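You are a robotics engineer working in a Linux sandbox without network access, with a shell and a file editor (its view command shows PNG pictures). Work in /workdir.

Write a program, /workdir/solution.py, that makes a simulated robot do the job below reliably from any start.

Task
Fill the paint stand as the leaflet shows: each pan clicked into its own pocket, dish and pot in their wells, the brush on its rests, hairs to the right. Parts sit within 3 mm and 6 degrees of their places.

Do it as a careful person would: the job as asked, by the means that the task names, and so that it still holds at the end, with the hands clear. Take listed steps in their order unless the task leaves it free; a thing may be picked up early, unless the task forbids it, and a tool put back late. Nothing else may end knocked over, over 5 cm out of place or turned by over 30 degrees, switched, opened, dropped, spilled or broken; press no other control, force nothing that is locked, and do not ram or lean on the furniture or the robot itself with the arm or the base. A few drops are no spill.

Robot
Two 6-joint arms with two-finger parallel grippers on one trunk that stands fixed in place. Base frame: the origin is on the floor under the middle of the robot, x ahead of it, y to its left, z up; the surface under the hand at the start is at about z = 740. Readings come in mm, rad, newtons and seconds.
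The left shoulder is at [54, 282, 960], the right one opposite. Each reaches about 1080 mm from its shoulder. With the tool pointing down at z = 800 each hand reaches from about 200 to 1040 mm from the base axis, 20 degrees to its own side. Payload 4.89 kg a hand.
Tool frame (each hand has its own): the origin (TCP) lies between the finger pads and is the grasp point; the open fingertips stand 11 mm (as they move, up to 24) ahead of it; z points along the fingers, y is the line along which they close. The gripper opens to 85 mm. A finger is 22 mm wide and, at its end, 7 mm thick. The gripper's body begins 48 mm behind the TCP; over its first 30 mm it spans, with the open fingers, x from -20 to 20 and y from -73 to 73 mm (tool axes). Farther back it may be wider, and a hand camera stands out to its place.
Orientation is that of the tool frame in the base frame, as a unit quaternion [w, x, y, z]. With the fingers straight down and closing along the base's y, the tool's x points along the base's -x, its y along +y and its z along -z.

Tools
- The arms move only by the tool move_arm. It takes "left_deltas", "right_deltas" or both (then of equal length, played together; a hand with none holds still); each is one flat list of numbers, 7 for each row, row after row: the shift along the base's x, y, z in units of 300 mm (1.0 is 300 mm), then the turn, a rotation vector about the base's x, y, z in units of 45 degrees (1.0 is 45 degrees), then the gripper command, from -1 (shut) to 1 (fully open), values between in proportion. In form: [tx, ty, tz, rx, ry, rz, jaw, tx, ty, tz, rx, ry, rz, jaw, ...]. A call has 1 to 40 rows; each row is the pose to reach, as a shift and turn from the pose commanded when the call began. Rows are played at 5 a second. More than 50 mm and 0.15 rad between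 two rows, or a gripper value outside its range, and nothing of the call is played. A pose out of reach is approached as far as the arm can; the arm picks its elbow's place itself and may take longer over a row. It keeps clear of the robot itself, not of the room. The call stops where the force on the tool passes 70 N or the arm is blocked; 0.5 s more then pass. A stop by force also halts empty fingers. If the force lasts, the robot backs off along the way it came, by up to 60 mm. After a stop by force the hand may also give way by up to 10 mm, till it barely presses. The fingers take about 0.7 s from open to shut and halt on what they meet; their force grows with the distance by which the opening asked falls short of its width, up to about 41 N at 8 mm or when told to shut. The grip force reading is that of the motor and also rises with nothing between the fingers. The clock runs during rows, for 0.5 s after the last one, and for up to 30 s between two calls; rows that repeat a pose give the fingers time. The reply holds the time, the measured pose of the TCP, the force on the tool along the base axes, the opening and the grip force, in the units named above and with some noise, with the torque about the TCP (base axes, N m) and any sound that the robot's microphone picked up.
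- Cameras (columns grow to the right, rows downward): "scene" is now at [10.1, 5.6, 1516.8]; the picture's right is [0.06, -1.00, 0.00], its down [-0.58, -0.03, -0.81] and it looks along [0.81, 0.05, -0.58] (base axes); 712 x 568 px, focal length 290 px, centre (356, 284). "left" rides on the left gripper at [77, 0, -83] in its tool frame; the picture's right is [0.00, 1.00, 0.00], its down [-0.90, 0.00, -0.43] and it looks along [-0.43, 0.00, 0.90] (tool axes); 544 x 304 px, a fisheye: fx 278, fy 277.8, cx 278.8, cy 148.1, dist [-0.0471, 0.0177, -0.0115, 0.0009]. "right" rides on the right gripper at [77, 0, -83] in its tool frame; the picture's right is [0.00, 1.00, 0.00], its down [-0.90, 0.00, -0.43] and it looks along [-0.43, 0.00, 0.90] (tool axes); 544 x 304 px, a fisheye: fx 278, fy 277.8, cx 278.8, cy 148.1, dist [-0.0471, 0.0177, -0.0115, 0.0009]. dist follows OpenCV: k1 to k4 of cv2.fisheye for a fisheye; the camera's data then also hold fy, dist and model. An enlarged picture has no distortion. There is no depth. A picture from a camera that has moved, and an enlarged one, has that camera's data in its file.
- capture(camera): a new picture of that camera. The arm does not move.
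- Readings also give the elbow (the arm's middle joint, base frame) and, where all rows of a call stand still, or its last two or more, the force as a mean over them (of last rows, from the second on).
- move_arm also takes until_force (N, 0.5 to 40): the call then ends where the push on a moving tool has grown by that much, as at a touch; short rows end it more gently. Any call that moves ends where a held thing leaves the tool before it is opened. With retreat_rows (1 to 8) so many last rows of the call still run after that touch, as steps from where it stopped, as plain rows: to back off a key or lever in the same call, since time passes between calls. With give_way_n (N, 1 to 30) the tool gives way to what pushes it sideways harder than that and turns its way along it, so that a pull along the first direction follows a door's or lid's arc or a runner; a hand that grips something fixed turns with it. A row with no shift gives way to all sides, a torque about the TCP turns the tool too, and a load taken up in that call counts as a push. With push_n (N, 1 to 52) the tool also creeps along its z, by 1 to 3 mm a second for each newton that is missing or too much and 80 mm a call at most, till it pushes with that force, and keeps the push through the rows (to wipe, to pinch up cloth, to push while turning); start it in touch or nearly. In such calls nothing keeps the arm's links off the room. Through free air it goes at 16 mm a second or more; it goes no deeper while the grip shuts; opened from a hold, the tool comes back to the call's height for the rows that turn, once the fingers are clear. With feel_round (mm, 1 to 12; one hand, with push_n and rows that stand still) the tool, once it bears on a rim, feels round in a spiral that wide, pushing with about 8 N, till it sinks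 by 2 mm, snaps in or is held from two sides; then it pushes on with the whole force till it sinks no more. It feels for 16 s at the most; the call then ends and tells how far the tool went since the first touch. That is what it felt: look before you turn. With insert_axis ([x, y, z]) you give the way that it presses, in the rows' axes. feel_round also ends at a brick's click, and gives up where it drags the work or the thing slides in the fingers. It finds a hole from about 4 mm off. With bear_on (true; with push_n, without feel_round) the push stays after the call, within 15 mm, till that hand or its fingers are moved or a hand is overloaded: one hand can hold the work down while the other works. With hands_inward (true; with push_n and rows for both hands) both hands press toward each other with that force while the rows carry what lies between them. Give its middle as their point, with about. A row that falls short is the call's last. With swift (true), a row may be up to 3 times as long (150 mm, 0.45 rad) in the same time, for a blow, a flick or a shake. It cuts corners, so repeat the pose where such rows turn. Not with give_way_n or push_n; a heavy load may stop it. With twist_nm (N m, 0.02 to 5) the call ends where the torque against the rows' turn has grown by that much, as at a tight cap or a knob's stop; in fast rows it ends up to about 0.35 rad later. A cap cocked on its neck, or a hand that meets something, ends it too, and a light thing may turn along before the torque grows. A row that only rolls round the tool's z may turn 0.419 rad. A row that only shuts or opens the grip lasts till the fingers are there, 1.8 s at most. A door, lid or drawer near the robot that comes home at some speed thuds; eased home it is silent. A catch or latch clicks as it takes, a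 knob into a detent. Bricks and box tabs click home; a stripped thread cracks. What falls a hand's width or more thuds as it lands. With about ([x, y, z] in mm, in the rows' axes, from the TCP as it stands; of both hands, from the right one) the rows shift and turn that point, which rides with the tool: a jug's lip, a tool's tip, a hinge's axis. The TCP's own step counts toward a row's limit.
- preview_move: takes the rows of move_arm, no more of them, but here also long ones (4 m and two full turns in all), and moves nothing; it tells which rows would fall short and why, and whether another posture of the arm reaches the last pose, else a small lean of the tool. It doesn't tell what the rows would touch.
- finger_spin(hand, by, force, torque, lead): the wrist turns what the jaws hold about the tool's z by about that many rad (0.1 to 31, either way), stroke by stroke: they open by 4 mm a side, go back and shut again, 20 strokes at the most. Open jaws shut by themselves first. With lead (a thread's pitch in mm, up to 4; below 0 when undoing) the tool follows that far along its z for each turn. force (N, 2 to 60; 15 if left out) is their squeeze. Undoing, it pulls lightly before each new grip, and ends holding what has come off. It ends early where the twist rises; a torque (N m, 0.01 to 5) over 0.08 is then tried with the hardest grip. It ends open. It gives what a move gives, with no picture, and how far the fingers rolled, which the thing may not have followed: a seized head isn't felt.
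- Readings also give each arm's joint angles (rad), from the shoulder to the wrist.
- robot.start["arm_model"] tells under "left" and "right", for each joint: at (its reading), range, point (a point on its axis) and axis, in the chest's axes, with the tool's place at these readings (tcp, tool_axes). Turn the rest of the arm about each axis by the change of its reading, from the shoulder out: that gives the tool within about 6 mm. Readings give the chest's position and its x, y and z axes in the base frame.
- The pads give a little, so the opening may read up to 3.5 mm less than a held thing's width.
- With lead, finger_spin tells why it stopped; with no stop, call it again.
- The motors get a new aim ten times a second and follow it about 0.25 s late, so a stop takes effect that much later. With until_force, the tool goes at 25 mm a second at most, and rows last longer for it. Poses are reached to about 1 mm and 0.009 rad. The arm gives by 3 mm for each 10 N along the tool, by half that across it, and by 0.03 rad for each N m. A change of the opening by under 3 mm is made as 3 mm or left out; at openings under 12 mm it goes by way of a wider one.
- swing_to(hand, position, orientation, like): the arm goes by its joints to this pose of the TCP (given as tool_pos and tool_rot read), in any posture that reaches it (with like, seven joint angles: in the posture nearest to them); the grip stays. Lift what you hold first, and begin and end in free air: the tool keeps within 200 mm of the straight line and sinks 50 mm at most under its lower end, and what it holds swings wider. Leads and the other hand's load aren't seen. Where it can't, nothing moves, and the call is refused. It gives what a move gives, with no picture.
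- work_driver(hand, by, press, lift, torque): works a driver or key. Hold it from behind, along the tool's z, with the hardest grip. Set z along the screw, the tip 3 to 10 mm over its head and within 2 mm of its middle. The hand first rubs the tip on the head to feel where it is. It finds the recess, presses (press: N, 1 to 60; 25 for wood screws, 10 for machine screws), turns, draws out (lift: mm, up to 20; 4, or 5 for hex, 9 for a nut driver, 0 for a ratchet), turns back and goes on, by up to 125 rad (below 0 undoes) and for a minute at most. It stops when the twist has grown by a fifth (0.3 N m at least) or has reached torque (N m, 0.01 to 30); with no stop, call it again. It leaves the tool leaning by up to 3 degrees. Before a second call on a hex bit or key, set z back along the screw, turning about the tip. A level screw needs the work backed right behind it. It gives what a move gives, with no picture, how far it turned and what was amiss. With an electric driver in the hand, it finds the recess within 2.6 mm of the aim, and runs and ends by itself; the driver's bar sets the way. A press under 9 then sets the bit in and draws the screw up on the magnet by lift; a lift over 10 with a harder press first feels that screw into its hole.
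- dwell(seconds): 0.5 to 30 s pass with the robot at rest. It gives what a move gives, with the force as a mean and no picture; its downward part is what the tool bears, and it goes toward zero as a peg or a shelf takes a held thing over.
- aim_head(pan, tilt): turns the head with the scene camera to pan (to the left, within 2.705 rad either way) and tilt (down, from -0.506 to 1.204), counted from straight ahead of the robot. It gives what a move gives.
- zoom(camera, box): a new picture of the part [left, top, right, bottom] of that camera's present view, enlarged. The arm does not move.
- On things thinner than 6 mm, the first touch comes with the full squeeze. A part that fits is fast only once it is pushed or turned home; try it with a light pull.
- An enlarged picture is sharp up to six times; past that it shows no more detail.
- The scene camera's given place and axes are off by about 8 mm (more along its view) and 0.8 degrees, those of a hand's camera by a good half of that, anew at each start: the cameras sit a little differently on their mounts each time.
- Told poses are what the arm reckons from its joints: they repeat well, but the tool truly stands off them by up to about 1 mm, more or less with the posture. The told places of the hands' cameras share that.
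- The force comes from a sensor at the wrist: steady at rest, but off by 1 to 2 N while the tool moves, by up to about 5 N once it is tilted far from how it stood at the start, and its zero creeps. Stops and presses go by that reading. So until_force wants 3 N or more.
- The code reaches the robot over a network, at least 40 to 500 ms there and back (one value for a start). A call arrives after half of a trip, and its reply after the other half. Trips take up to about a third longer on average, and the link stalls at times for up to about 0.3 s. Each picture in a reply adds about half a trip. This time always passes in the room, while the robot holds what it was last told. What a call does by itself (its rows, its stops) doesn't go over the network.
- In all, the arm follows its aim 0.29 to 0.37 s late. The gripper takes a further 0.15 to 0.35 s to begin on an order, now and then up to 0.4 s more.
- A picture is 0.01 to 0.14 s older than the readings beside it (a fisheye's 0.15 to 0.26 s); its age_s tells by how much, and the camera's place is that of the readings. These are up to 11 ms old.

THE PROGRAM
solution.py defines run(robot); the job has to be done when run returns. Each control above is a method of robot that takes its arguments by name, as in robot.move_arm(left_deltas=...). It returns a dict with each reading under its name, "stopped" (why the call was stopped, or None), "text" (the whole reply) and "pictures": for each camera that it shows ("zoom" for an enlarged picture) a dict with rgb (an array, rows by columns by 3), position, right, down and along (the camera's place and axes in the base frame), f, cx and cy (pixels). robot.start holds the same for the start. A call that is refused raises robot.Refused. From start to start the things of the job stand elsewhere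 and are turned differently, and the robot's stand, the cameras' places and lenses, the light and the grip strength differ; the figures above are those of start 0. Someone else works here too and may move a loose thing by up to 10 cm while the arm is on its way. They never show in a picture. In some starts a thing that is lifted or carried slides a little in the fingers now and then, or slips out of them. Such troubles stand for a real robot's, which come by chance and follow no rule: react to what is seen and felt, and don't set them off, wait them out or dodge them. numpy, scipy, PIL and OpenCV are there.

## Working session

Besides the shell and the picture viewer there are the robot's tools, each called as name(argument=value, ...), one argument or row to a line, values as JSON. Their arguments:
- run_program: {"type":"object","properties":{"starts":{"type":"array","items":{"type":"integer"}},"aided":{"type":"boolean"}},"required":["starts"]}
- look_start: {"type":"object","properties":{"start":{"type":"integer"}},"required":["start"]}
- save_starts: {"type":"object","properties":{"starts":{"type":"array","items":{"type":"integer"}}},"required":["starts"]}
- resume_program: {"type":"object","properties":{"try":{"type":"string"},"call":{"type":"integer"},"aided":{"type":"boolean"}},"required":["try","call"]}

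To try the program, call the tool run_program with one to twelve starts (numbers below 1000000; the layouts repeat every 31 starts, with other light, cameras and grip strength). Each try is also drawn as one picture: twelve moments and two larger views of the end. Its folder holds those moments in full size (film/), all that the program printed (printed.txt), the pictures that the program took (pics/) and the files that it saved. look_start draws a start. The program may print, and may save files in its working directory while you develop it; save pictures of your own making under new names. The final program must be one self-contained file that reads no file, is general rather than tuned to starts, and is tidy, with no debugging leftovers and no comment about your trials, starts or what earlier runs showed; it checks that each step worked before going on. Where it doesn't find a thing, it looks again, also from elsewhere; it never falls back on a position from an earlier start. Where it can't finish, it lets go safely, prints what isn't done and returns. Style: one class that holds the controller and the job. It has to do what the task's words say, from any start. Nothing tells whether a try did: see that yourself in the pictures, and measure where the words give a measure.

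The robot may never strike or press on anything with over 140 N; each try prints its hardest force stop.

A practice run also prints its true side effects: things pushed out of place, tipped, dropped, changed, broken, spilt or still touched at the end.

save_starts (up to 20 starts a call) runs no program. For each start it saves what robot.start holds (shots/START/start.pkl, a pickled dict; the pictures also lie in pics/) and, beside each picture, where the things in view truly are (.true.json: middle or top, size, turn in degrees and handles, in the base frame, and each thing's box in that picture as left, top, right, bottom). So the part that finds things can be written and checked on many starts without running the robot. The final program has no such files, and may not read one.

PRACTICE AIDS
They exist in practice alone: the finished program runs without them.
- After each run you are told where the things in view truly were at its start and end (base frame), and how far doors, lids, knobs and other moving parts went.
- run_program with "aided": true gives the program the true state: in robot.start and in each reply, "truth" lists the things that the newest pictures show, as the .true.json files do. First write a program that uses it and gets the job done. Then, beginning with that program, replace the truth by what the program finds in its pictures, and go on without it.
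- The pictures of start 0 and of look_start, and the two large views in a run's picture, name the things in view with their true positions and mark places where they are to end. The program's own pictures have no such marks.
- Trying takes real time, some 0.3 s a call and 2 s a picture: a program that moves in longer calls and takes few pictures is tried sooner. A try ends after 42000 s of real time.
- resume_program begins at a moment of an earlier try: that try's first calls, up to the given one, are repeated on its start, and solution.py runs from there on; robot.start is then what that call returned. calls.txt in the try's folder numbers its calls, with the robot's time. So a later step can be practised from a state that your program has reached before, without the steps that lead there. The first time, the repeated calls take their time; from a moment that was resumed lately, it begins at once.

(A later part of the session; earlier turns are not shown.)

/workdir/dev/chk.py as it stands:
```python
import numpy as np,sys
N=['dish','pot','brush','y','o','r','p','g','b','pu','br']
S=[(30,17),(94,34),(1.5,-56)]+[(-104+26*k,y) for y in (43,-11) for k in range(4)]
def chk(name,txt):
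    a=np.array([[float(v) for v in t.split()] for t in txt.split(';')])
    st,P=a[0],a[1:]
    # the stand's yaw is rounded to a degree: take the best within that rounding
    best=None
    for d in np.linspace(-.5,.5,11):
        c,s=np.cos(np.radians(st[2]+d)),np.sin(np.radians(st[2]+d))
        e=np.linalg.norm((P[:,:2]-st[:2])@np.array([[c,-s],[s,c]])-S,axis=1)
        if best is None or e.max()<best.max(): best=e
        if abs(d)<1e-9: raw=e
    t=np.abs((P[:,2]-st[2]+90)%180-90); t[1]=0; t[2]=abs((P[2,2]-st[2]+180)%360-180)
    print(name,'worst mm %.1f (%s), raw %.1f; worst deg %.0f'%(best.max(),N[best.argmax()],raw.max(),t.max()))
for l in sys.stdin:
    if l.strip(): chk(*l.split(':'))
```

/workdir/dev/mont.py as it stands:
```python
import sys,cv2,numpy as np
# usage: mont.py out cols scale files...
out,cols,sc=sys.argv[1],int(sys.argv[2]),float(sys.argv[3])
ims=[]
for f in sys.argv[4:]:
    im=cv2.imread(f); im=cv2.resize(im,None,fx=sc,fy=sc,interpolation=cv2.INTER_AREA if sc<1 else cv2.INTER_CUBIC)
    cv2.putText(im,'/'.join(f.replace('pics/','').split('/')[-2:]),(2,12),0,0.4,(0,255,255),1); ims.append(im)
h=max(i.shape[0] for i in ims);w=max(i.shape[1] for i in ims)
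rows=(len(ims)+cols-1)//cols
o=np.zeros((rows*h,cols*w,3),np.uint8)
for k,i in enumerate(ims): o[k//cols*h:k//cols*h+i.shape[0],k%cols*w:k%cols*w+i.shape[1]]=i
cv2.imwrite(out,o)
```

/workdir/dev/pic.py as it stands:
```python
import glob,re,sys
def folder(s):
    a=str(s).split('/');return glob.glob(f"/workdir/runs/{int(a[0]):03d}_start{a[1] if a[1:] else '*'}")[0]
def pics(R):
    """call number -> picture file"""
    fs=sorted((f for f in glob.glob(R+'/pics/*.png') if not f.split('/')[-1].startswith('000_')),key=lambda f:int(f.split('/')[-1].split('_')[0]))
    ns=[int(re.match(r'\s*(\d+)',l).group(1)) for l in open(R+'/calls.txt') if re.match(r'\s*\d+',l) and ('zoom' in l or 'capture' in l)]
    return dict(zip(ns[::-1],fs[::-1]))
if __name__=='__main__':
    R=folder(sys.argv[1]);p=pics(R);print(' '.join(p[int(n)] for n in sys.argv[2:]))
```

run_program(
  starts=[52,53,54,55,56,57,58,59,60,61],
)

```text
start 52: the program ran to its end; ended at 694 s after 383 calls; force stops 0; side effects: none; picture: runs/023_start52/film.png
truly, at the start (base frame, mm): wooden paint stand middle [797.0, 4.0, 754.0], turned 180.0 degrees; enamel mixing dish middle [859.0, -204.0, 753.0], turned -90.0 degrees; enamel water pot middle [858.0, -304.0, 770.0], turned -94.0 degrees; red mop brush middle [746.0, -248.0, 759.0], turned -94.0 degrees; yellow paint pan middle [845.0, 232.0, 750.0], turned -90.0 degrees; orange paint pan middle [768.0, 372.0, 750.0], turned 112.0 degrees; red paint pan middle [874.0, 278.0, 750.0], turned -51.0 degrees; pink paint pan middle [748.0, 252.0, 750.0], turned 12.0 degrees; green paint pan middle [829.0, 346.0, 750.0], turned -21.0 degrees; blue paint pan middle [911.0, 232.0, 750.0], turned -85.0 degrees; purple paint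 pan middle [802.0, 291.0, 750.0], turned 122.0 degrees; brown paint pan middle [917.0, 329.0, 750.0], turned 124.0 degrees; water pot tray middle [821.0, -252.0, 750.0], turned -94.0 degrees; paint pan tray middle [845.0, 290.0, 746.0], turned -90.0 degrees
truly, at the end (base frame, mm): wooden paint stand middle [795.0, 4.0, 754.0], turned -180.0 degrees; enamel mixing dish middle [767.0, -14.0, 761.0], turned 0.0 degrees; enamel water pot middle [702.0, -30.0, 778.0], turned -73.0 degrees; red mop brush middle [793.0, 60.0, 767.0], turned -180.0 degrees; yellow paint pan middle [899.0, -38.0, 759.0], turned 0.0 degrees; orange paint pan middle [873.0, -38.0, 759.0], turned -180.0 degrees; red paint pan middle [847.0, -38.0, 759.0], turned 0.0 degrees; pink paint pan middle [821.0, -39.0, 759.0], turned 0.0 degrees; green paint pan middle [899.0, 16.0, 759.0], turned 0.0 degrees; blue paint pan middle [873.0, 16.0, 759.0], turned 0.0 degrees; purple paint pan middle [847.0, 16.0, 759.0], turned -180.0 degrees; brown paint pan middle [821.0, 15.0, 759.0], turned -180.0 degrees; yellow t-shirt middle [829.0, 612.0, 778.0], its own corners (two of the hem, then the upper outer ends) [[772.0, 616.0, 745.0], [810.0, 610.0, 745.0], [854.0, 516.0, 745.0], [782.0, 691.0, 745.0]], the middle of its top edge [924.0, 605.0, 745.0], 20% lying open; water pot tray middle [821.0, -252.0, 750.0], turned -94.0 degrees; plywood shirt bin middle [830.0, 605.0, 765.0], turned -90.0 degrees
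The stand is filled.

start 53: the program ran to its end; ended at 727 s after 387 calls; force stops 0; side effects: none; picture: runs/023_start53/film.png
truly, at the start (base frame, mm): wooden paint stand middle [897.0, 60.0, 754.0], turned 168.0 degrees; enamel mixing dish middle [924.0, -207.0, 753.0], turned -90.0 degrees; enamel water pot middle [922.0, -307.0, 770.0], turned -94.0 degrees; red mop brush middle [810.0, -250.0, 759.0], turned -94.0 degrees; yellow paint pan middle [908.0, 272.0, 750.0], turned 46.0 degrees; orange paint pan middle [829.0, 398.0, 750.0], turned -86.0 degrees; red paint pan middle [932.0, 336.0, 750.0], turned 9.0 degrees; pink paint pan middle [829.0, 282.0, 750.0], turned -88.0 degrees; green paint pan middle [878.0, 379.0, 750.0], turned -105.0 degrees; blue paint pan middle [993.0, 306.0, 750.0], turned 170.0 degrees; purple paint pan middle [829.0, 340.0, 750.0], turned -96.0 degrees; brown paint pan middle [978.0, 420.0, 750.0], turned 0.0 degrees; paint pan tray middle [895.0, 340.0, 746.0], turned -90.0 degrees; yellow t-shirt middle [879.0, 662.0, 778.0], its own corners (two of the hem, then the upper outer ends) [[822.0, 666.0, 745.0], [860.0, 660.0, 745.0], [904.0, 566.0, 745.0], [832.0, 741.0, 745.0]], the middle of its top edge [974.0, 655.0, 745.0], 20% lying open; plywood shirt bin middle [880.0, 655.0, 765.0], turned -90.0 degrees
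truly, at the end (base frame, mm): wooden paint stand middle [893.0, 60.0, 754.0], turned 168.0 degrees; enamel mixing dish middle [862.0, 50.0, 761.0], turned -12.0 degrees; enamel water pot middle [795.0, 46.0, 778.0], turned -86.0 degrees; red mop brush middle [903.0, 115.0, 767.0], turned 168.0 degrees; yellow paint pan middle [987.0, -3.0, 759.0], turned -12.0 degrees; orange paint pan middle [961.0, 2.0, 759.0], turned 168.0 degrees; red paint pan middle [936.0, 7.0, 759.0], turned -12.0 degrees; pink paint pan middle [910.0, 13.0, 759.0], turned -12.0 degrees; green paint pan middle [997.0, 50.0, 759.0], turned 168.0 degrees; blue paint pan middle [972.0, 55.0, 759.0], turned 168.0 degrees; purple paint pan middle [947.0, 60.0, 759.0], turned 168.0 degrees; brown paint pan middle [921.0, 65.0, 759.0], turned -11.0 degrees
truly, parts that move: brown mailer front wall turns from 90 (shut) to 0 (open) degrees: 0 at the start, 0 to 0 on the way, 0 at the end
The stand is filled.

start 54: the program ran to its end; ended at 694 s after 377 calls; force stops 0; side effects: none; picture: runs/023_start54/film.png
truly, at the start (base frame, mm): wooden paint stand middle [824.0, -37.0, 754.0], turned 75.0 degrees; enamel mixing dish middle [865.0, -305.0, 753.0], turned -94.0 degrees; enamel water pot middle [856.0, -404.0, 770.0], turned -98.0 degrees; red mop brush middle [749.0, -341.0, 759.0], turned -98.0 degrees; yellow paint pan middle [811.0, 229.0, 750.0], turned -41.0 degrees; orange paint pan middle [784.0, 331.0, 750.0], turned -96.0 degrees; red paint pan middle [867.0, 266.0, 750.0], turned -52.0 degrees; pink paint pan middle [748.0, 206.0, 750.0], turned 26.0 degrees; green paint pan middle [827.0, 321.0, 750.0], turned 6.0 degrees; blue paint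 pan middle [897.0, 177.0, 750.0], turned 108.0 degrees; purple paint pan middle [775.0, 274.0, 750.0], turned -106.0 degrees; brown paint pan middle [946.0, 328.0, 750.0], turned -166.0 degrees; water pot tray middle [824.0, -349.0, 750.0], turned -98.0 degrees
truly, at the end (base frame, mm): wooden paint stand middle [824.0, -37.0, 754.0], turned 75.0 degrees; enamel mixing dish middle [815.0, -4.0, 761.0], turned -104.0 degrees; enamel water pot middle [814.0, 63.0, 778.0], turned -82.0 degrees; red mop brush middle [878.0, -50.0, 767.0], turned 75.0 degrees; yellow paint pan middle [756.0, -127.0, 759.0], turned -105.0 degrees; orange paint pan middle [762.0, -102.0, 759.0], turned 75.0 degrees; red paint pan middle [769.0, -77.0, 759.0], turned -105.0 degrees; pink paint pan middle [775.0, -52.0, 759.0], turned -105.0 degrees; green paint pan middle [808.0, -141.0, 759.0], turned -105.0 degrees; blue paint pan middle [814.0, -116.0, 759.0], turned 75.0 degrees; purple paint pan middle [821.0, -90.0, 759.0], turned 75.0 degrees; brown paint pan middle [828.0, -65.0, 759.0], turned 75.0 degrees; yellow t-shirt middle [829.0, 562.0, 778.0], its own corners (two of the hem, then the upper outer ends) [[772.0, 566.0, 745.0], [810.0, 560.0, 745.0], [854.0, 466.0, 745.0], [782.0, 641.0, 745.0]], the middle of its top edge [924.0, 555.0, 745.0], 20% lying open; water pot tray middle [824.0, -349.0, 750.0], turned -98.0 degrees; plywood shirt bin middle [830.0, 555.0, 765.0], turned -90.0 degrees
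The stand is filled.

start 55: the program ran to its end; ended at 595 s after 372 calls; force stops 0; side effects: none; picture: runs/023_start55/film.png
truly, at the start (base frame, mm): wooden paint stand middle [861.0, 26.0, 754.0], turned -145.0 degrees; enamel mixing dish middle [872.0, -218.0, 753.0], turned -76.0 degrees; enamel water pot middle [894.0, -315.0, 770.0], turned -80.0 degrees; red mop brush middle [773.0, -287.0, 759.0], turned -80.0 degrees; yellow paint pan middle [824.0, 309.0, 750.0], turned -145.0 degrees; orange paint pan middle [770.0, 378.0, 750.0], turned -108.0 degrees; red paint pan middle [909.0, 316.0, 750.0], turned -95.0 degrees; pink paint pan middle [770.0, 277.0, 750.0], turned -96.0 degrees; green paint pan middle [864.0, 351.0, 750.0], turned 112.0 degrees; blue paint pan middle [885.0, 270.0, 750.0], turned 143.0 degrees; purple paint pan middle [778.0, 334.0, 750.0], turned -104.0 degrees; brown paint pan middle [917.0, 374.0, 750.0], turned -103.0 degrees; water pot tray middle [846.0, -273.0, 750.0], turned -80.0 degrees; paint pan tray middle [844.0, 325.0, 746.0], turned -98.0 degrees
truly, at the end (base frame, mm): wooden paint stand middle [860.0, 27.0, 754.0], turned -144.0 degrees; enamel mixing dish middle [847.0, -4.0, 761.0], turned -144.0 degrees; enamel water pot middle [803.0, -55.0, 778.0], turned -44.0 degrees; red mop brush middle [826.0, 72.0, 767.0], turned -144.0 degrees; yellow paint pan middle [969.0, 53.0, 759.0], turned -145.0 degrees; orange paint pan middle [948.0, 38.0, 759.0], turned -145.0 degrees; red paint pan middle [927.0, 23.0, 759.0], turned -145.0 degrees; pink paint pan middle [906.0, 7.0, 759.0], turned -144.0 degrees; green paint pan middle [938.0, 97.0, 759.0], turned -144.0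 degrees; blue paint pan middle [917.0, 82.0, 759.0], turned -144.0 degrees; purple paint pan middle [895.0, 66.0, 759.0], turned -144.0 degrees; brown paint pan middle [874.0, 51.0, 759.0], turned -144.0 degrees; yellow t-shirt middle [829.0, 612.0, 778.0], its own corners (two of the hem, then the upper outer ends) [[772.0, 616.0, 745.0], [810.0, 610.0, 745.0], [854.0, 516.0, 745.0], [782.0, 691.0, 745.0]], the middle of its top edge [924.0, 605.0, 745.0], 20% lying open; paint pan tray middle [844.0, 325.0, 746.0], turned -98.0 degrees; plywood shirt bin middle [830.0, 605.0, 765.0], turned -90.0 degrees
The stand is filled.

start 56: the program ran to its end; ended at 531 s after 359 calls; force stops 0; side effects: none; picture: runs/023_start56/film.png
truly, at the start (base frame, mm): wooden paint stand middle [843.0, -25.0, 754.0], turned -90.0 degrees; enamel mixing dish middle [891.0, -322.0, 753.0], turned -101.0 degrees; enamel water pot middle [869.0, -420.0, 770.0], turned -105.0 degrees; red mop brush middle [771.0, -343.0, 759.0], turned -105.0 degrees; yellow paint pan middle [848.0, 169.0, 750.0], turned -25.0 degrees; orange paint pan middle [779.0, 298.0, 750.0], turned -86.0 degrees; red paint pan middle [937.0, 244.0, 750.0], turned 13.0 degrees; pink paint pan middle [793.0, 201.0, 750.0], turned 115.0 degrees; green paint pan middle [856.0, 306.0, 750.0], turned -56.0 degrees; blue paint pan middle [911.0, 182.0, 750.0], turned -85.0 degrees; purple paint pan middle [779.0, 240.0, 750.0], turned -96.0 degrees; brown paint pan middle [911.0, 298.0, 750.0], turned -95.0 degrees; paint pan tray middle [845.0, 240.0, 746.0], turned -90.0 degrees; water pot tray middle [844.0, -361.0, 750.0], turned -105.0 degrees; yellow t-shirt middle [829.0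, 562.0, 778.0], its own corners (two of the hem, then the upper outer ends) [[772.0, 566.0, 745.0], [810.0, 560.0, 745.0], [854.0, 466.0, 745.0], [782.0, 641.0, 745.0]], the middle of its top edge [924.0, 555.0, 745.0], 20% lying open; plywood shirt bin middle [830.0, 555.0, 765.0], turned -90.0 degrees
truly, at the end (base frame, mm): wooden paint stand middle [841.0, -24.0, 754.0], turned -89.0 degrees; enamel mixing dish middle [859.0, -55.0, 761.0], turned -89.0 degrees; enamel water pot middle [876.0, -118.0, 778.0], turned -103.0 degrees; red mop brush middle [785.0, -27.0, 767.0], turned -89.0 degrees; yellow paint pan middle [882.0, 80.0, 759.0], turned -89.0 degrees; orange paint pan middle [883.0, 54.0, 759.0], turned -89.0 degrees; red paint pan middle [883.0, 28.0, 759.0], turned -89.0 degrees; pink paint pan middle [883.0, 2.0, 759.0], turned 91.0 degrees; green paint pan middle [828.0, 80.0, 759.0], turned -89.0 degrees; blue paint pan middle [829.0, 54.0, 759.0], turned -89.0 degrees; purple paint pan middle [829.0, 28.0, 759.0], turned 91.0 degrees; brown paint pan middle [829.0, 2.0, 759.0], turned 91.0 degrees; yellow t-shirt middle [829.0, 562.0, 778.0], its own corners (two of the hem, then the upper outer ends) [[772.0, 566.0, 745.0], [810.0, 560.0, 745.0], [854.0, 466.0, 745.0], [782.0, 641.0, 745.0]], the middle of its top edge [924.0, 555.0, 745.0], 20% lying open; plywood shirt bin middle [830.0, 555.0, 765.0], turned -90.0 degrees; water pot tray middle [844.0, -361.0, 750.0], turned -105.0 degrees
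The stand is filled.

start 57: the program ran to its end; ended at 765 s after 401 calls; force stops 0; side effects: none; picture: runs/023_start57/film.png
truly, at the start (base frame, mm): wooden paint stand middle [867.0, 58.0, 754.0], turned -13.0 degrees; enamel mixing dish middle [866.0, -245.0, 753.0], turned -76.0 degrees; enamel water pot middle [888.0, -342.0, 770.0], turned -80.0 degrees; red mop brush middle [766.0, -314.0, 759.0], turned -80.0 degrees; yellow paint pan middle [838.0, 232.0, 750.0], turned -87.0 degrees; orange paint pan middle [767.0, 327.0, 750.0], turned 119.0 degrees; red paint pan middle [901.0, 294.0, 750.0], turned -84.0 degrees; pink paint pan middle [772.0, 228.0, 750.0], turned -85.0 degrees; green paint pan middle [833.0, 372.0, 750.0], turned -170.0 degrees; blue paint pan middle [886.0, 224.0, 750.0], turned -119.0 degrees; purple paint pan middle [816.0, 285.0, 750.0], turned -175.0 degrees; brown paint pan middle [921.0, 345.0, 750.0], turned 54.0 degrees; paint pan tray middle [835.0, 290.0, 746.0], turned -87.0 degrees; yellow t-shirt middle [829.0, 612.0, 778.0], its own corners (two of the hem, then the upper outer ends) [[772.0, 616.0, 745.0], [810.0, 610.0, 745.0], [854.0, 516.0, 745.0], [782.0, 691.0, 745.0]], the middle of its top edge [924.0, 605.0, 745.0], 20% lying open; plywood shirt bin middle [830.0, 605.0, 765.0], turned -90.0 degrees
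truly, at the end (base frame, mm): wooden paint stand middle [866.0, 62.0, 754.0], turned -13.0 degrees; enamel mixing dish middle [899.0, 72.0, 761.0], turned -13.0 degrees; enamel water pot middle [966.0, 74.0, 778.0], turned -45.0 degrees; red mop brush middle [855.0, 7.0, 767.0], turned -13.0 degrees; yellow paint pan middle [774.0, 128.0, 759.0], turned -13.0 degrees; orange paint pan middle [800.0, 122.0, 759.0], turned 167.0 degrees; red paint pan middle [825.0, 116.0, 759.0], turned -13.0 degrees; pink paint pan middle [850.0, 110.0, 759.0], turned -12.0 degrees; green paint pan middle [762.0, 75.0, 759.0], turned 167.0 degrees; blue paint pan middle [788.0, 69.0, 759.0], turned 167.0 degrees; purple paint pan middle [813.0, 63.0, 759.0], turned 167.0 degrees; brown paint pan middle [838.0, 58.0, 759.0], turned -13.0 degrees; yellow t-shirt middle [829.0, 612.0, 778.0], its own corners (two of the hem, then the upper outer ends) [[772.0, 616.0, 745.0], [810.0, 610.0, 745.0], [854.0, 516.0, 745.0], [782.0, 691.0, 745.0]], the middle of its top edge [924.0, 605.0, 745.0], 20% lying open; paint pan tray middle [835.0, 290.0, 746.0], turned -87.0 degrees; water pot tray middle [841.0, -300.0, 750.0], turned -80.0 degrees; plywood shirt bin middle [830.0, 605.0, 765.0], turned -90.0 degrees
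yellow pan: the stand has moved
The stand is filled.

start 58: the program ran to its end; ended at 692 s after 388 calls; force stops 0; side effects: none; picture: runs/023_start58/film.png
truly, at the start (base frame, mm): wooden paint stand middle [900.0, -25.0, 754.0], turned -67.0 degrees; enamel mixing dish middle [885.0, -290.0, 753.0], turned -92.0 degrees; enamel water pot middle [880.0, -390.0, 770.0], turned -96.0 degrees; red mop brush middle [770.0, -331.0, 759.0], turned -96.0 degrees; yellow paint pan middle [858.0, 174.0, 750.0], turned -46.0 degrees; orange paint pan middle [775.0, 297.0, 750.0], turned -85.0 degrees; red paint pan middle [908.0, 242.0, 750.0], turned -86.0 degrees; pink paint pan middle [777.0, 181.0, 750.0], turned -87.0 degrees; green paint pan middle [841.0, 298.0, 750.0], turned -82.0 degrees; blue paint pan middle [931.0, 163.0, 750.0], turned 129.0 degrees; purple paint pan middle [776.0, 239.0, 750.0], turned -95.0 degrees; brown paint pan middle [932.0, 324.0, 750.0], turned 111.0 degrees; paint pan tray middle [842.0, 240.0, 746.0], turned -89.0 degrees
truly, at the end (base frame, mm): wooden paint stand middle [898.0, -25.0, 754.0], turned -67.0 degrees; enamel mixing dish middle [927.0, -47.0, 761.0], turned -67.0 degrees; enamel water pot middle [966.0, -98.0, 778.0], turned -61.0 degrees; red mop brush middle [848.0, -49.0, 767.0], turned -67.0 degrees; yellow paint pan middle [897.0, 87.0, 759.0], turned -67.0 degrees; orange paint pan middle [907.0, 63.0, 759.0], turned -66.0 degrees; red paint pan middle [917.0, 40.0, 759.0], turned -67.0 degrees; pink paint pan middle [928.0, 16.0, 759.0], turned -67.0 degrees; green paint pan middle [847.0, 66.0, 759.0], turned -67.0 degrees; blue paint pan middle [857.0, 42.0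, 759.0], turned 113.0 degrees; purple paint pan middle [868.0, 18.0, 759.0], turned 113.0 degrees; brown paint pan middle [878.0, -6.0, 759.0], turned 113.0 degrees; yellow t-shirt middle [829.0, 562.0, 778.0], its own corners (two of the hem, then the upper outer ends) [[772.0, 566.0, 745.0], [810.0, 560.0, 745.0], [854.0, 466.0, 745.0], [782.0, 641.0, 745.0]], the middle of its top edge [924.0, 555.0, 745.0], 20% lying open; plywood shirt bin middle [830.0, 555.0, 765.0], turned -90.0 degrees; water pot tray middle [845.0, -337.0, 750.0], turned -96.0 degrees
The stand is filled.

start 59: the program ran to its end; ended at 640 s after 377 calls; force stops 0; side effects: none; picture: runs/023_start59/film.png
truly, at the start (base frame, mm): wooden paint stand middle [836.0, 27.0, 754.0], turned 139.0 degrees; enamel mixing dish middle [870.0, -219.0, 753.0], turned -96.0 degrees; enamel water pot middle [858.0, -318.0, 770.0], turned -100.0 degrees; red mop brush middle [753.0, -251.0, 759.0], turned -100.0 degrees; yellow paint pan middle [844.0, 270.0, 750.0], turned -92.0 degrees; orange paint pan middle [779.0, 348.0, 750.0], turned -86.0 degrees; red paint pan middle [911.0, 290.0, 750.0], turned -87.0 degrees; pink paint pan middle [820.0, 210.0, 750.0], turned 95.0 degrees; green paint pan middle [867.0, 374.0, 750.0], turned 175.0 degrees; blue paint pan middle [911.0, 232.0, 750.0], turned -85.0 degrees; purple paint pan middle [779.0, 290.0, 750.0], turned -96.0 degrees; brown paint pan middle [924.0, 364.0, 750.0], turned -143.0 degrees; water pot tray middle [827.0, -262.0, 750.0], turned -100.0 degrees
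truly, at the end (base frame, mm): wooden paint stand middle [831.0, 28.0, 754.0], turned 139.0 degrees; enamel mixing dish middle [800.0, 35.0, 761.0], turned -41.0 degrees; enamel water pot middle [738.0, 63.0, 778.0], turned -68.0 degrees; red mop brush middle [867.0, 71.0, 767.0], turned 139.0 degrees; yellow paint pan middle [882.0, -73.0, 759.0], turned 139.0 degrees; orange paint pan middle [862.0, -56.0, 759.0], turned 139.0 degrees; red paint pan middle [842.0, -39.0, 759.0], turned -41.0 degrees; pink paint pan middle [823.0, -22.0, 759.0], turned 139.0 degrees; green paint pan middle [917.0, -33.0, 759.0], turned 139.0 degrees; blue paint pan middle [898.0, -15.0, 759.0], turned -41.0 degrees; purple paint pan middle [878.0, 2.0, 759.0], turned 139.0 degrees; brown paint pan middle [858.0, 19.0, 759.0], turned 139.0 degrees; yellow t-shirt middle [829.0, 612.0, 778.0], its own corners (two of the hem, then the upper outer ends) [[772.0, 616.0, 745.0], [810.0, 610.0, 745.0], [854.0, 516.0, 745.0], [782.0, 691.0, 745.0]], the middle of its top edge [924.0, 605.0, 745.0], 20% lying open; water pot tray middle [826.0, -262.0, 750.0], turned -100.0 degrees; plywood shirt bin middle [830.0, 605.0, 765.0], turned -90.0 degrees
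The stand is filled.

start 60: the program ran to its end; ended at 625 s after 399 calls; force stops 0; side effects: none; picture: runs/023_start60/film.png
truly, at the start (base frame, mm): wooden paint stand middle [873.0, 82.0, 754.0], turned -12.0 degrees; enamel mixing dish middle [882.0, -164.0, 753.0], turned -105.0 degrees; enamel water pot middle [855.0, -260.0, 770.0], turned -109.0 degrees; red mop brush middle [762.0, -177.0, 759.0], turned -109.0 degrees; yellow paint pan middle [839.0, 247.0, 750.0], turned 144.0 degrees; orange paint pan middle [758.0, 383.0, 750.0], turned 109.0 degrees; red paint pan middle [931.0, 331.0, 750.0], turned -180.0 degrees; pink paint pan middle [751.0, 239.0, 750.0], turned 75.0 degrees; green paint pan middle [839.0, 364.0, 750.0], turned -160.0 degrees; blue paint pan middle [910.0, 263.0, 750.0], turned -87.0 degrees; purple paint pan middle [814.0, 305.0, 750.0], turned -68.0 degrees; brown paint pan middle [913.0, 378.0, 750.0], turned -97.0 degrees; paint pan tray middle [846.0, 323.0, 746.0], turned -92.0 degrees; water pot tray middle [833.0, -200.0, 750.0], turned -109.0 degrees; yellow t-shirt middle [829.0, 662.0, 778.0], its own corners (two of the hem, then the upper outer ends) [[772.0, 666.0, 745.0], [810.0, 660.0, 745.0], [854.0, 566.0, 745.0], [782.0, 741.0, 745.0]], the middle of its top edge [924.0, 655.0, 745.0], 20% lying open
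truly, at the end (base frame, mm): wooden paint stand middle [872.0, 81.0, 754.0], turned -12.0 degrees; enamel mixing dish middle [904.0, 91.0, 761.0], turned -12.0 degrees; enamel water pot middle [971.0, 94.0, 778.0], turned -107.0 degrees; red mop brush middle [861.0, 26.0, 767.0], turned -12.0 degrees; yellow paint pan middle [779.0, 144.0, 759.0], turned 168.0 degrees; orange paint pan middle [804.0, 139.0, 759.0], turned 168.0 degrees; red paint pan middle [830.0, 134.0, 759.0], turned 168.0 degrees; pink paint pan middle [855.0, 128.0, 759.0], turned -12.0 degrees; green paint pan middle [768.0, 92.0, 759.0], turned 167.0 degrees; blue paint pan middle [793.0, 86.0, 759.0], turned -12.0 degrees; purple paint pan middle [818.0, 81.0, 759.0], turned -12.0 degrees; brown paint pan middle [844.0, 75.0, 759.0], turned 168.0 degrees; paint pan tray middle [846.0, 323.0, 746.0], turned -92.0 degrees
The stand is filled.

start 61: the program ran to its end; ended at 691 s after 387 calls; force stops 0; side effects: none; picture: runs/023_start61/film.png
truly, at the start (base frame, mm): wooden paint stand middle [878.0, 57.0, 754.0], turned 36.0 degrees; enamel mixing dish middle [860.0, -212.0, 753.0], turned -87.0 degrees; enamel water pot middle [863.0, -312.0, 770.0], turned -91.0 degrees; red mop brush middle [749.0, -260.0, 759.0], turned -91.0 degrees; yellow paint pan middle [862.0, 262.0, 750.0], turned -33.0 degrees; orange paint pan middle [772.0, 385.0, 750.0], turned -85.0 degrees; red paint pan middle [905.0, 330.0, 750.0], turned -86.0 degrees; pink paint pan middle [799.0, 263.0, 750.0], turned -2.0 degrees; green paint pan middle [820.0, 392.0, 750.0], turned 133.0 degrees; blue paint pan middle [908.0, 242.0, 750.0], turned -94.0 degrees; purple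 paint pan middle [796.0, 312.0, 750.0], turned -12.0 degrees; brown paint pan middle [930.0, 375.0, 750.0], turned 73.0 degrees; paint pan tray middle [839.0, 328.0, 746.0], turned -89.0 degrees; water pot tray middle [824.0, -261.0, 750.0], turned -91.0 degrees
truly, at the end (base frame, mm): wooden paint stand middle [873.0, 61.0, 754.0], turned 36.0 degrees; enamel mixing dish middle [887.0, 92.0, 761.0], turned -144.0 degrees; enamel water pot middle [929.0, 144.0, 778.0], turned -54.0 degrees; red mop brush middle [907.0, 16.0, 767.0], turned 36.0 degrees; yellow paint pan middle [763.0, 35.0, 759.0], turned 36.0 degrees; orange paint pan middle [784.0, 50.0, 759.0], turned -144.0 degrees; red paint pan middle [805.0, 65.0, 759.0], turned 36.0 degrees; pink paint pan middle [826.0, 80.0, 759.0], turned 36.0 degrees; green paint pan middle [795.0, -9.0, 759.0], turned -145.0 degrees; blue paint pan middle [816.0, 6.0, 759.0], turned -144.0 degrees; purple paint pan middle [837.0, 21.0, 759.0], turned 36.0 degrees; brown paint pan middle [858.0, 36.0, 759.0], turned 36.0 degrees; paint pan tray middle [839.0, 328.0, 746.0], turned -89.0 degrees; water pot tray middle [824.0, -261.0, 750.0], turned -91.0 degrees
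The stand is filled.
```

```bash
cd /workdir && python dev/chk.py <<'E'
52:795 4 -180;767 -14 0;702 -30 0;793 60 -180;899 -38 0;873 -38 -180;847 -38 0;821 -39 0;899 16 0;873 16 0;847 16 -180;821 15 -180
53:893 60 168;862 50 -12;795 46 0;903 115 168;987 -3 -12;961 2 168;936 7 -12;910 13 -12;997 50 168;972 55 168;947 60 168;921 65 -11
54:824 -37 75;815 -4 -104;814 63 0;878 -50 75;756 -127 -105;762 -102 75;769 -77 -105;775 -52 -105;808 -141 -105;814 -116 75;821 -90 75;828 -65 75
55:860 27 -144;847 -4 -144;803 -55 0;826 72 -144;969 53 -145;948 38 -145;927 23 -145;906 7 -144;938 97 -144;917 82 -144;895 66 -144;874 51 -144
56:841 -24 -89;859 -55 -89;876 -118 0;785 -27 -89;882 80 -89;883 54 -89;883 28 -89;883 2 91;828 80 -89;829 54 -89;829 28 91;829 2 91
57:866 62 -13;899 72 -13;966 74 0;855 7 -13;774 128 -13;800 122 167;825 116 -13;850 110 -12;762 75 167;788 69 167;813 63 167;838 58 -13
58:898 -25 -67;927 -47 -67;966 -98 0;848 -49 -67;897 87 -67;907 63 -66;917 40 -67;928 16 -67;847 66 -67;857 42 113;868 18 113;878 -6 113
59:831 28 139;800 35 -41;738 63 0;867 71 139;882 -73 139;862 -56 139;842 -39 -41;823 -22 139;917 -33 139;898 -15 -41;878 2 139;858 19 139
60:872 81 -12;904 91 -12;971 94 0;861 26 -12;779 144 168;804 139 168;830 134 168;855 128 -12;768 92 167;793 86 -12;818 81 -12;844 75 168
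61:873 61 36;887 92 -144;929 144 0;907 16 36;763 35 36;784 50 -144;805 65 36;826 80 36;795 -9 -145;816 6 -144;837 21 36;858 36 36
E
for d in runs/02[123]_*; do cmp -s $d/solution.py solution.py || echo DIFF $d; echo "$d: $(tr '\n' '|' < $d/printed.txt)"; done
python dev/mont.py dev/a.png 3 0.8 $(python dev/pic.py 22/44 205 207 214 216 230 232)
```

```text
52 worst mm 2.0 (dish), raw 2.2; worst deg 0
53 worst mm 1.9 (dish), raw 1.9; worst deg 1
54 worst mm 1.1 (b), raw 1.5; worst deg 1
55 worst mm 1.3 (dish), raw 1.3; worst deg 1
56 worst mm 1.4 (dish), raw 1.4; worst deg 0
57 worst mm 0.8 (pot), raw 0.9; worst deg 1
58 worst mm 1.9 (dish), raw 1.9; worst deg 1
59 worst mm 2.7 (dish), raw 2.8; worst deg 0
60 worst mm 1.0 (dish), raw 1.0; worst deg 1
61 worst mm 0.9 (br), raw 0.9; worst deg 1
runs/021_start31: The stand is filled.|
runs/021_start32: The stand is filled.|
runs/021_start33: pink pan: it is gone|green pan: it slipped out of the fingers|The stand is filled.|
runs/021_start34: The stand is filled.|
runs/021_start35: The stand is filled.|
runs/021_start36: The stand is filled.|
runs/021_start37: The stand is filled.|
runs/021_start38: yellow pan: the stand has moved|The stand is filled.|
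runs/021_start39: orange pan: it is gone|The stand is filled.|
runs/021_start40: The stand is filled.|
runs/021_start41: yellow pan: the stand has moved|The stand is filled.|
runs/021_start42: yellow pan: the stand has moved|The stand is filled.|
runs/022_start43: yellow pan: it is gone|The stand is filled.|
runs/022_start44: red pan: it is gone|blue pan: the fingers missed it|blue pan: the fingers missed it|The stand is filled.|
runs/022_start45: red pan: it is gone|The stand is filled.|
runs/022_start46: The stand is filled.|
runs/022_start47: The stand is filled.|
runs/022_start48: The stand is filled.|
runs/022_start49: The stand is filled.|
runs/022_start50: The stand is filled.|
runs/022_start51: red pan: it is gone|The stand is filled.|
runs/023_start52: The stand is filled.|
runs/023_start53: The stand is filled.|
runs/023_start54: The stand is filled.|
runs/023_start55: The stand is filled.|
runs/023_start56: The stand is filled.|
runs/023_start57: yellow pan: the stand has moved|The stand is filled.|
runs/023_start58: The stand is filled.|
runs/023_start59: The stand is filled.|
runs/023_start60: The stand is filled.|
runs/023_start61: The stand is filled.|
```

View /workdir/dev/a.png

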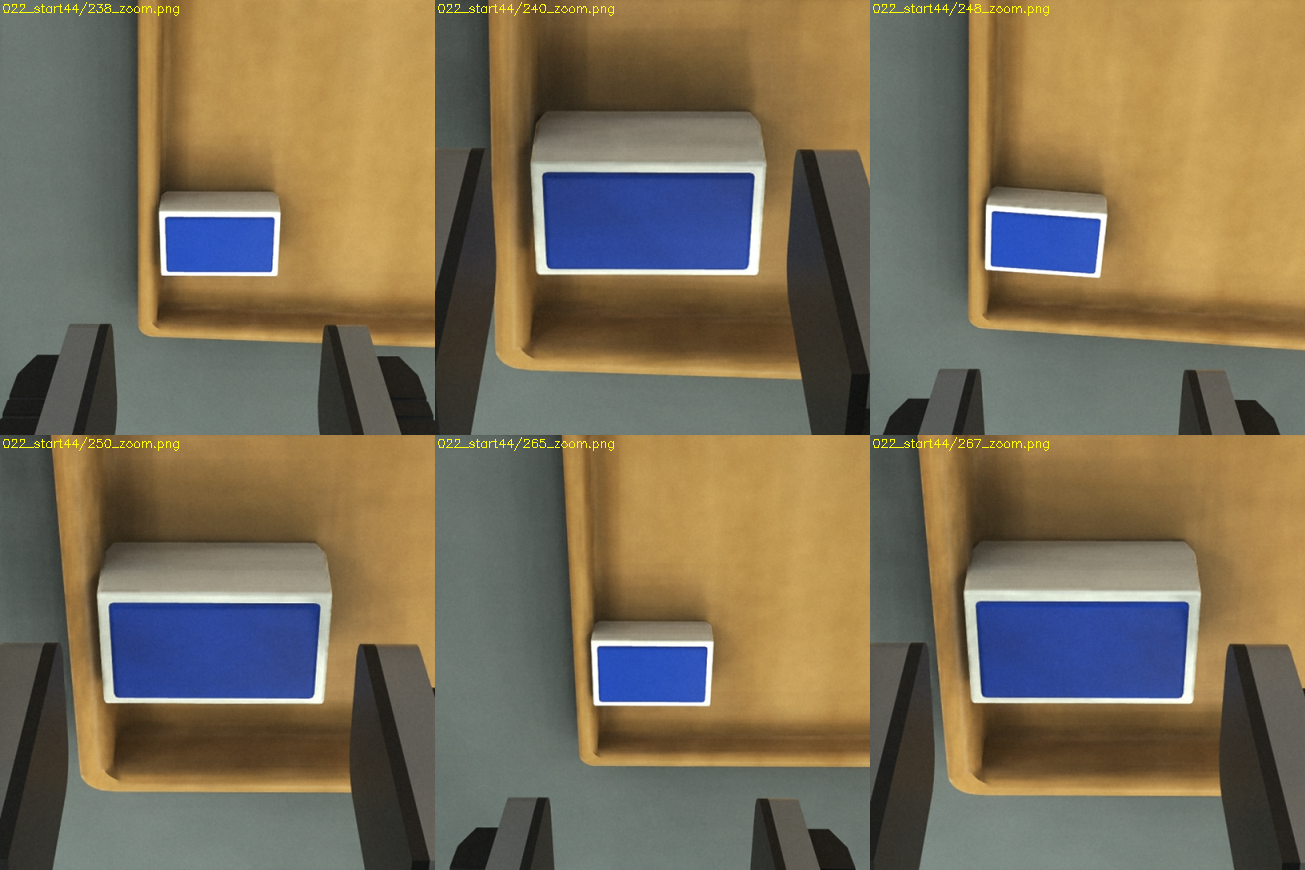

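View /workdir/runs/023_start57/film.png

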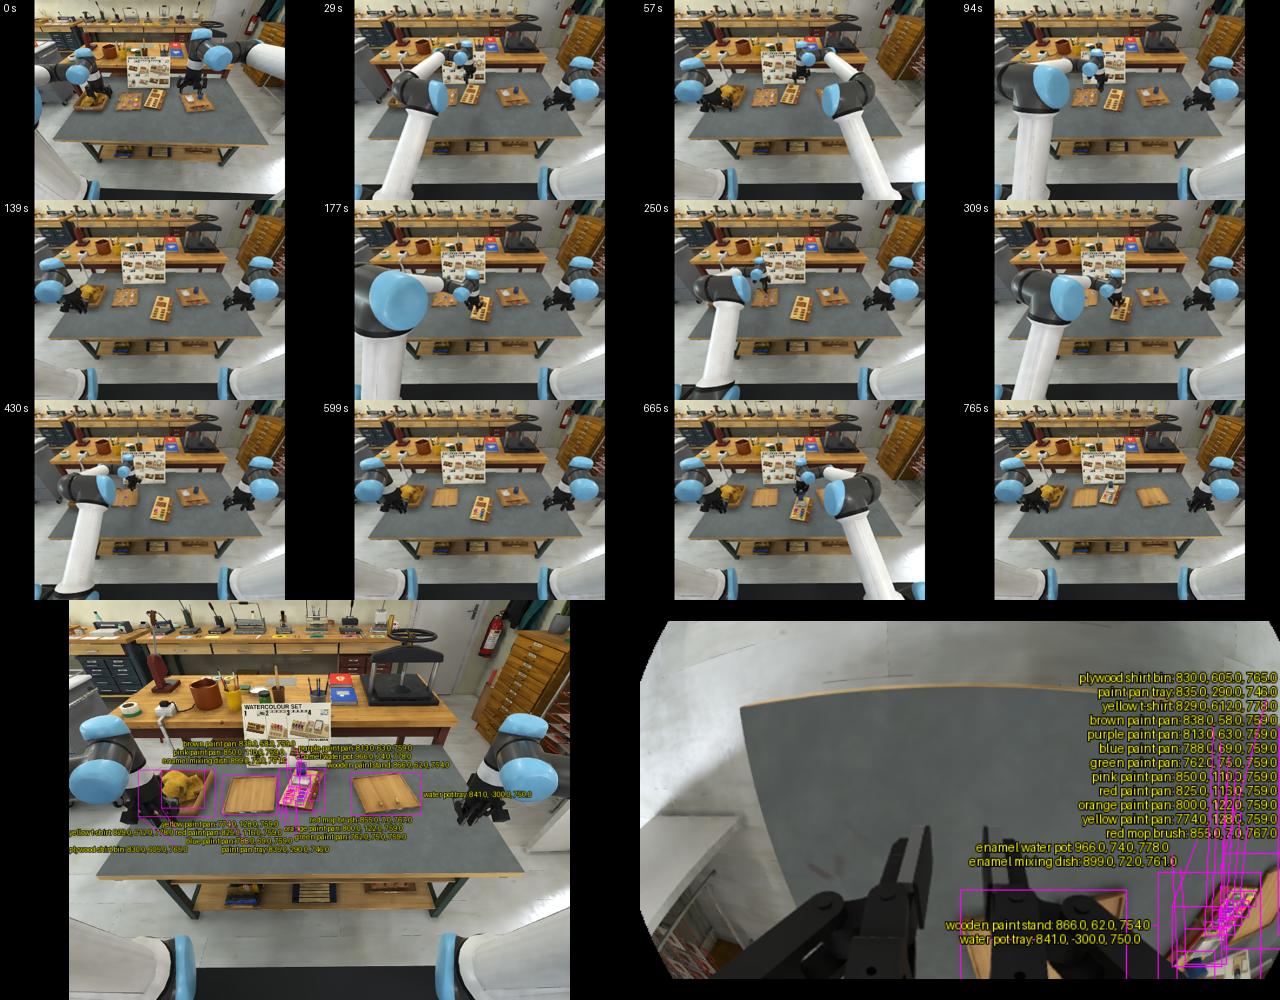

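```bash
cd /workdir && cat > dev/ends.txt <<'E'
43:817 13 -85;837 -15 -85;859 -77 0;762 6 -85;851 121 -85;853 95 95;856 69 -85;858 43 -85;797 116 -85;800 90 -85;802 64 -85;804 38 -85
44:918 -107 176;888 -123 -4;822 -134 0;920 -51 176;1019 -156 -3;993 -155 176;967 -153 -4;941 -152 -4;1022 -103 -3;996 -101 176;970 -99 176;944 -98 176
45:836 -18 -85;856 -46 -87;878 -108 0;780 -24 -85;869 90 -85;872 64 -85;874 38 -85;876 12 -84;815 85 -85;818 59 -85;820 33 -85;823 7 95
46:890 86 -7;921 98 -7;987 108 0;884 30 -7;791 140 173;817 137 173;843 134 174;869 131 -6;785 87 173;811 84 173;837 81 173;863 78 173
47:839 -26 -88;859 -56 -88;876 -118 0;783 -30 -88;878 80 -88;879 54 -88;880 28 -88;881 2 -88;824 78 -88;825 52 92;826 26 92;827 0 92
48:803 -113 -166;779 -137 14;720 -168 0;788 -59 -166;914 -130 14;889 -136 14;864 -142 14;838 -148 13;901 -77 -166;876 -84 13;851 -90 14;826 -96 14
49:797 36 27;816 65 -153;865 109 0;824 -14 27;685 26 28;708 38 -153;731 50 -153;755 62 -153;710 -22 28;733 -10 28;756 2 -153;779 14 28
50:854 48 -179;825 30 1;760 12 0;850 104 -179;959 8 -179;933 7 -178;907 7 -179;881 6 -178;957 62 -178;931 61 2;905 61 -178;879 60 -178
51:831 -37 16;855 -13 16;912 22 0;848 -90 16;719 -24 -164;744 -17 16;769 -9 16;794 -2 16;734 -76 16;759 -68 16;784 -61 16;809 -54 -164
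52:795 4 -180;767 -14 0;702 -30 0;793 60 -180;899 -38 0;873 -38 -180;847 -38 0;821 -39 0;899 16 0;873 16 0;847 16 -180;821 15 -180
53:893 60 168;862 50 -12;795 46 0;903 115 168;987 -3 -12;961 2 168;936 7 -12;910 13 -12;997 50 168;972 55 168;947 60 168;921 65 -11
54:824 -37 75;815 -4 -104;814 63 0;878 -50 75;756 -127 -105;762 -102 75;769 -77 -105;775 -52 -105;808 -141 -105;814 -116 75;821 -90 75;828 -65 75
55:860 27 -144;847 -4 -144;803 -55 0;826 72 -144;969 53 -145;948 38 -145;927 23 -145;906 7 -144;938 97 -144;917 82 -144;895 66 -144;874 51 -144
56:841 -24 -89;859 -55 -89;876 -118 0;785 -27 -89;882 80 -89;883 54 -89;883 28 -89;883 2 91;828 80 -89;829 54 -89;829 28 91;829 2 91
57:866 62 -13;899 72 -13;966 74 0;855 7 -13;774 128 -13;800 122 167;825 116 -13;850 110 -12;762 75 167;788 69 167;813 63 167;838 58 -13
58:898 -25 -67;927 -47 -67;966 -98 0;848 -49 -67;897 87 -67;907 63 -66;917 40 -67;928 16 -67;847 66 -67;857 42 113;868 18 113;878 -6 113
59:831 28 139;800 35 -41;738 63 0;867 71 139;882 -73 139;862 -56 139;842 -39 -41;823 -22 139;917 -33 139;898 -15 -41;878 2 139;858 19 139
60:872 81 -12;904 91 -12;971 94 0;861 26 -12;779 144 168;804 139 168;830 134 168;855 128 -12;768 92 167;793 86 -12;818 81 -12;844 75 168
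61:873 61 36;887 92 -144;929 144 0;907 16 36;763 35 36;784 50 -144;805 65 36;826 80 36;795 -9 -145;816 6 -144;837 21 36;858 36 36
E
cat > dev/chk2.py <<'E'
import numpy as np,sys
from scipy.optimize import least_squares
S=np.array([(0,0),(30,17),(94,34),(1.5,-56)]+[(-104+26*k,y) for y in (43,-11) for k in range(4)],float)
np.set_printoptions(precision=1,suppress=True,sign=' ',floatmode='fixed')
for l in sys.stdin:
    if not l.strip(): continue
    n,t=l.split(':'); a=np.array([[float(v) for v in q.split()] for q in t.split(';')])
    def loc(x):
        c,s=np.cos(x[2]),np.sin(x[2]); return (a[:,:2]-x[:2])@np.array([[c,-s],[s,c]])-S
    k=[0]+list(range(4,12))
    x=least_squares(lambda x:loc(x)[k].ravel(),[*a[0,:2],np.radians(a[0,2])]).x
    e=loc(x); c,s=np.cos(x[2]),np.sin(x[2])
    print(n,'yaw %4.0f'%a[0,2],'dish stand-axes',e[1],'base',np.array([[c,-s],[s,c]])@e[1],'|%.1f|'%np.hypot(*e[1]),'pot',e[2],'brush',e[3],'pans %.1f'%np.hypot(*e[4:].T).max())
E
python dev/chk2.py < dev/ends.txt; tail -32 runs/023_start59/calls.txt | tr '\n' ';'; ls runs/023_start59/pics/*.png | tail -16
```

```text
43 yaw  -85 dish stand-axes [-0.1 -0.0] base [-0.0  0.1] |0.1| pot [-0.4 -0.7] brush [ 0.8  0.1] pans 0.5
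44 yaw  176 dish stand-axes [-1.4  0.5] base [ 1.3 -0.6] |1.5| pot [-0.1 -1.6] brush [-0.5 -0.3] pans 0.5
45 yaw  -85 dish stand-axes [ 0.0  0.3] base [ 0.3  0.0] |0.3| pot [-0.2 -0.6] brush [-0.5 -0.4] pans 0.5
46 yaw   -7 dish stand-axes [-0.4 -1.4] base [-0.5 -1.3] |1.4| pot [ 0.1 -1.0] brush [-1.0 -0.1] pans 0.5
47 yaw  -88 dish stand-axes [ 1.1  1.8] base [ 1.9 -1.1] |2.1| pot [-0.3 -0.6] brush [ 0.7 -0.1] pans 0.1
48 yaw -166 dish stand-axes [-1.0  0.8] base [ 1.1 -0.5] |1.3| pot [-0.3 -0.2] brush [ 0.2  0.2] pans 0.6
49 yaw   27 dish stand-axes [ 0.2  0.3] base [ 0.0  0.3] |0.3| pot [-0.1 -0.2] brush [-0.6 -0.5] pans 0.7
50 yaw -179 dish stand-axes [-0.9  0.2] base [ 0.9 -0.2] |0.9| pot [ 0.6 -0.7] brush [ 0.5 -0.0] pans 0.5
51 yaw   16 dish stand-axes [-0.4 -1.3] base [-0.0 -1.3] |1.3| pot [ 0.1 -0.4] brush [ 0.1 -0.3] pans 0.5
52 yaw -180 dish stand-axes [-2.0  1.0] base [ 2.0 -1.0] |2.2| pot [-0.9 -0.4] brush [-0.0  0.2] pans 0.5
53 yaw  168 dish stand-axes [-1.3 -1.2] base [ 1.5  0.9] |1.7| pot [-0.4 -0.9] brush [ 0.0 -0.0] pans 0.6
54 yaw   75 dish stand-axes [ 0.1 -0.3] base [ 0.3  0.0] |0.3| pot [ 0.7  0.5] brush [-0.0  0.1] pans 0.7
55 yaw -144 dish stand-axes [-1.5  0.7] base [ 1.6  0.3] |1.7| pot [ 0.0 -0.8] brush [-0.5 -0.2] pans 0.6
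56 yaw  -89 dish stand-axes [ 1.0  1.3] base [ 1.3 -1.0] |1.7| pot [ 0.2  0.7] brush [ 0.9  0.6] pans 0.5
57 yaw  -13 dish stand-axes [-0.0 -0.2] base [-0.0 -0.2] |0.2| pot [ 0.8 -0.1] brush [ 0.3 -0.4] pans 0.5
58 yaw  -67 dish stand-axes [ 1.3  0.7] base [ 1.1 -0.9] |1.5| pot [-0.4 -0.7] brush [ 0.4  0.3] pans 0.5
59 yaw  139 dish stand-axes [-1.5 -1.9] base [ 2.4  0.5] |2.4| pot [-0.3  0.6] brush [ 0.1 -0.1] pans 0.7
60 yaw  -12 dish stand-axes [-0.5 -0.3] base [-0.6 -0.2] |0.6| pot [ 0.4 -0.4] brush [-0.6  0.2] pans 0.6
61 yaw   36 dish stand-axes [ 0.0  0.0] base [ 0.0  0.0] |0.0| pot [ 0.5  0.6] brush [ 0.3 -0.3] pans 0.5
346 592.7 s zoom;347 593.1 s zoom;348 594.9 s move_arm;349 598.8 s move_arm;350 599.0 s zoom;351 599.4 s zoom;352 599.8 s zoom;353 600.1 s zoom;354 600.5 s zoom;355 600.8 s zoom;356 606.1 s move_arm;357 607.5 s move_arm;358 607.7 s zoom;359 609.6 s move_arm;360 609.8 s zoom;361 612.6 s move_arm;362 615.1 s move_arm;363 620.4 s move_arm;364 623.8 s move_arm;365 626.3 s move_arm;366 628.1 s move_arm;367 629.8 s move_arm;368 631.5 s move_arm;369 635.1 s move_arm;370 635.5 s zoom;371 635.9 s zoom;372 636.2 s zoom;373 636.6 s zoom;374 636.9 s zoom;375 637.3 s zoom;376 639.3 s zoom;377 639.7 s zoom;runs/023_start59/pics/396_zoom.png
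runs/023_start59/pics/397_zoom.png
runs/023_start59/pics/398_zoom.png
runs/023_start59/pics/399_zoom.png
runs/023_start59/pics/400_zoom.png
runs/023_start59/pics/401_zoom.png
runs/023_start59/pics/404_zoom.png
runs/023_start59/pics/406_zoom.png
runs/023_start59/pics/417_zoom.png
runs/023_start59/pics/418_zoom.png
runs/023_start59/pics/419_zoom.png
runs/023_start59/pics/420_zoom.png
runs/023_start59/pics/421_zoom.png
runs/023_start59/pics/422_zoom.png
runs/023_start59/pics/423_zoom.png
runs/023_start59/pics/424_zoom.png
```

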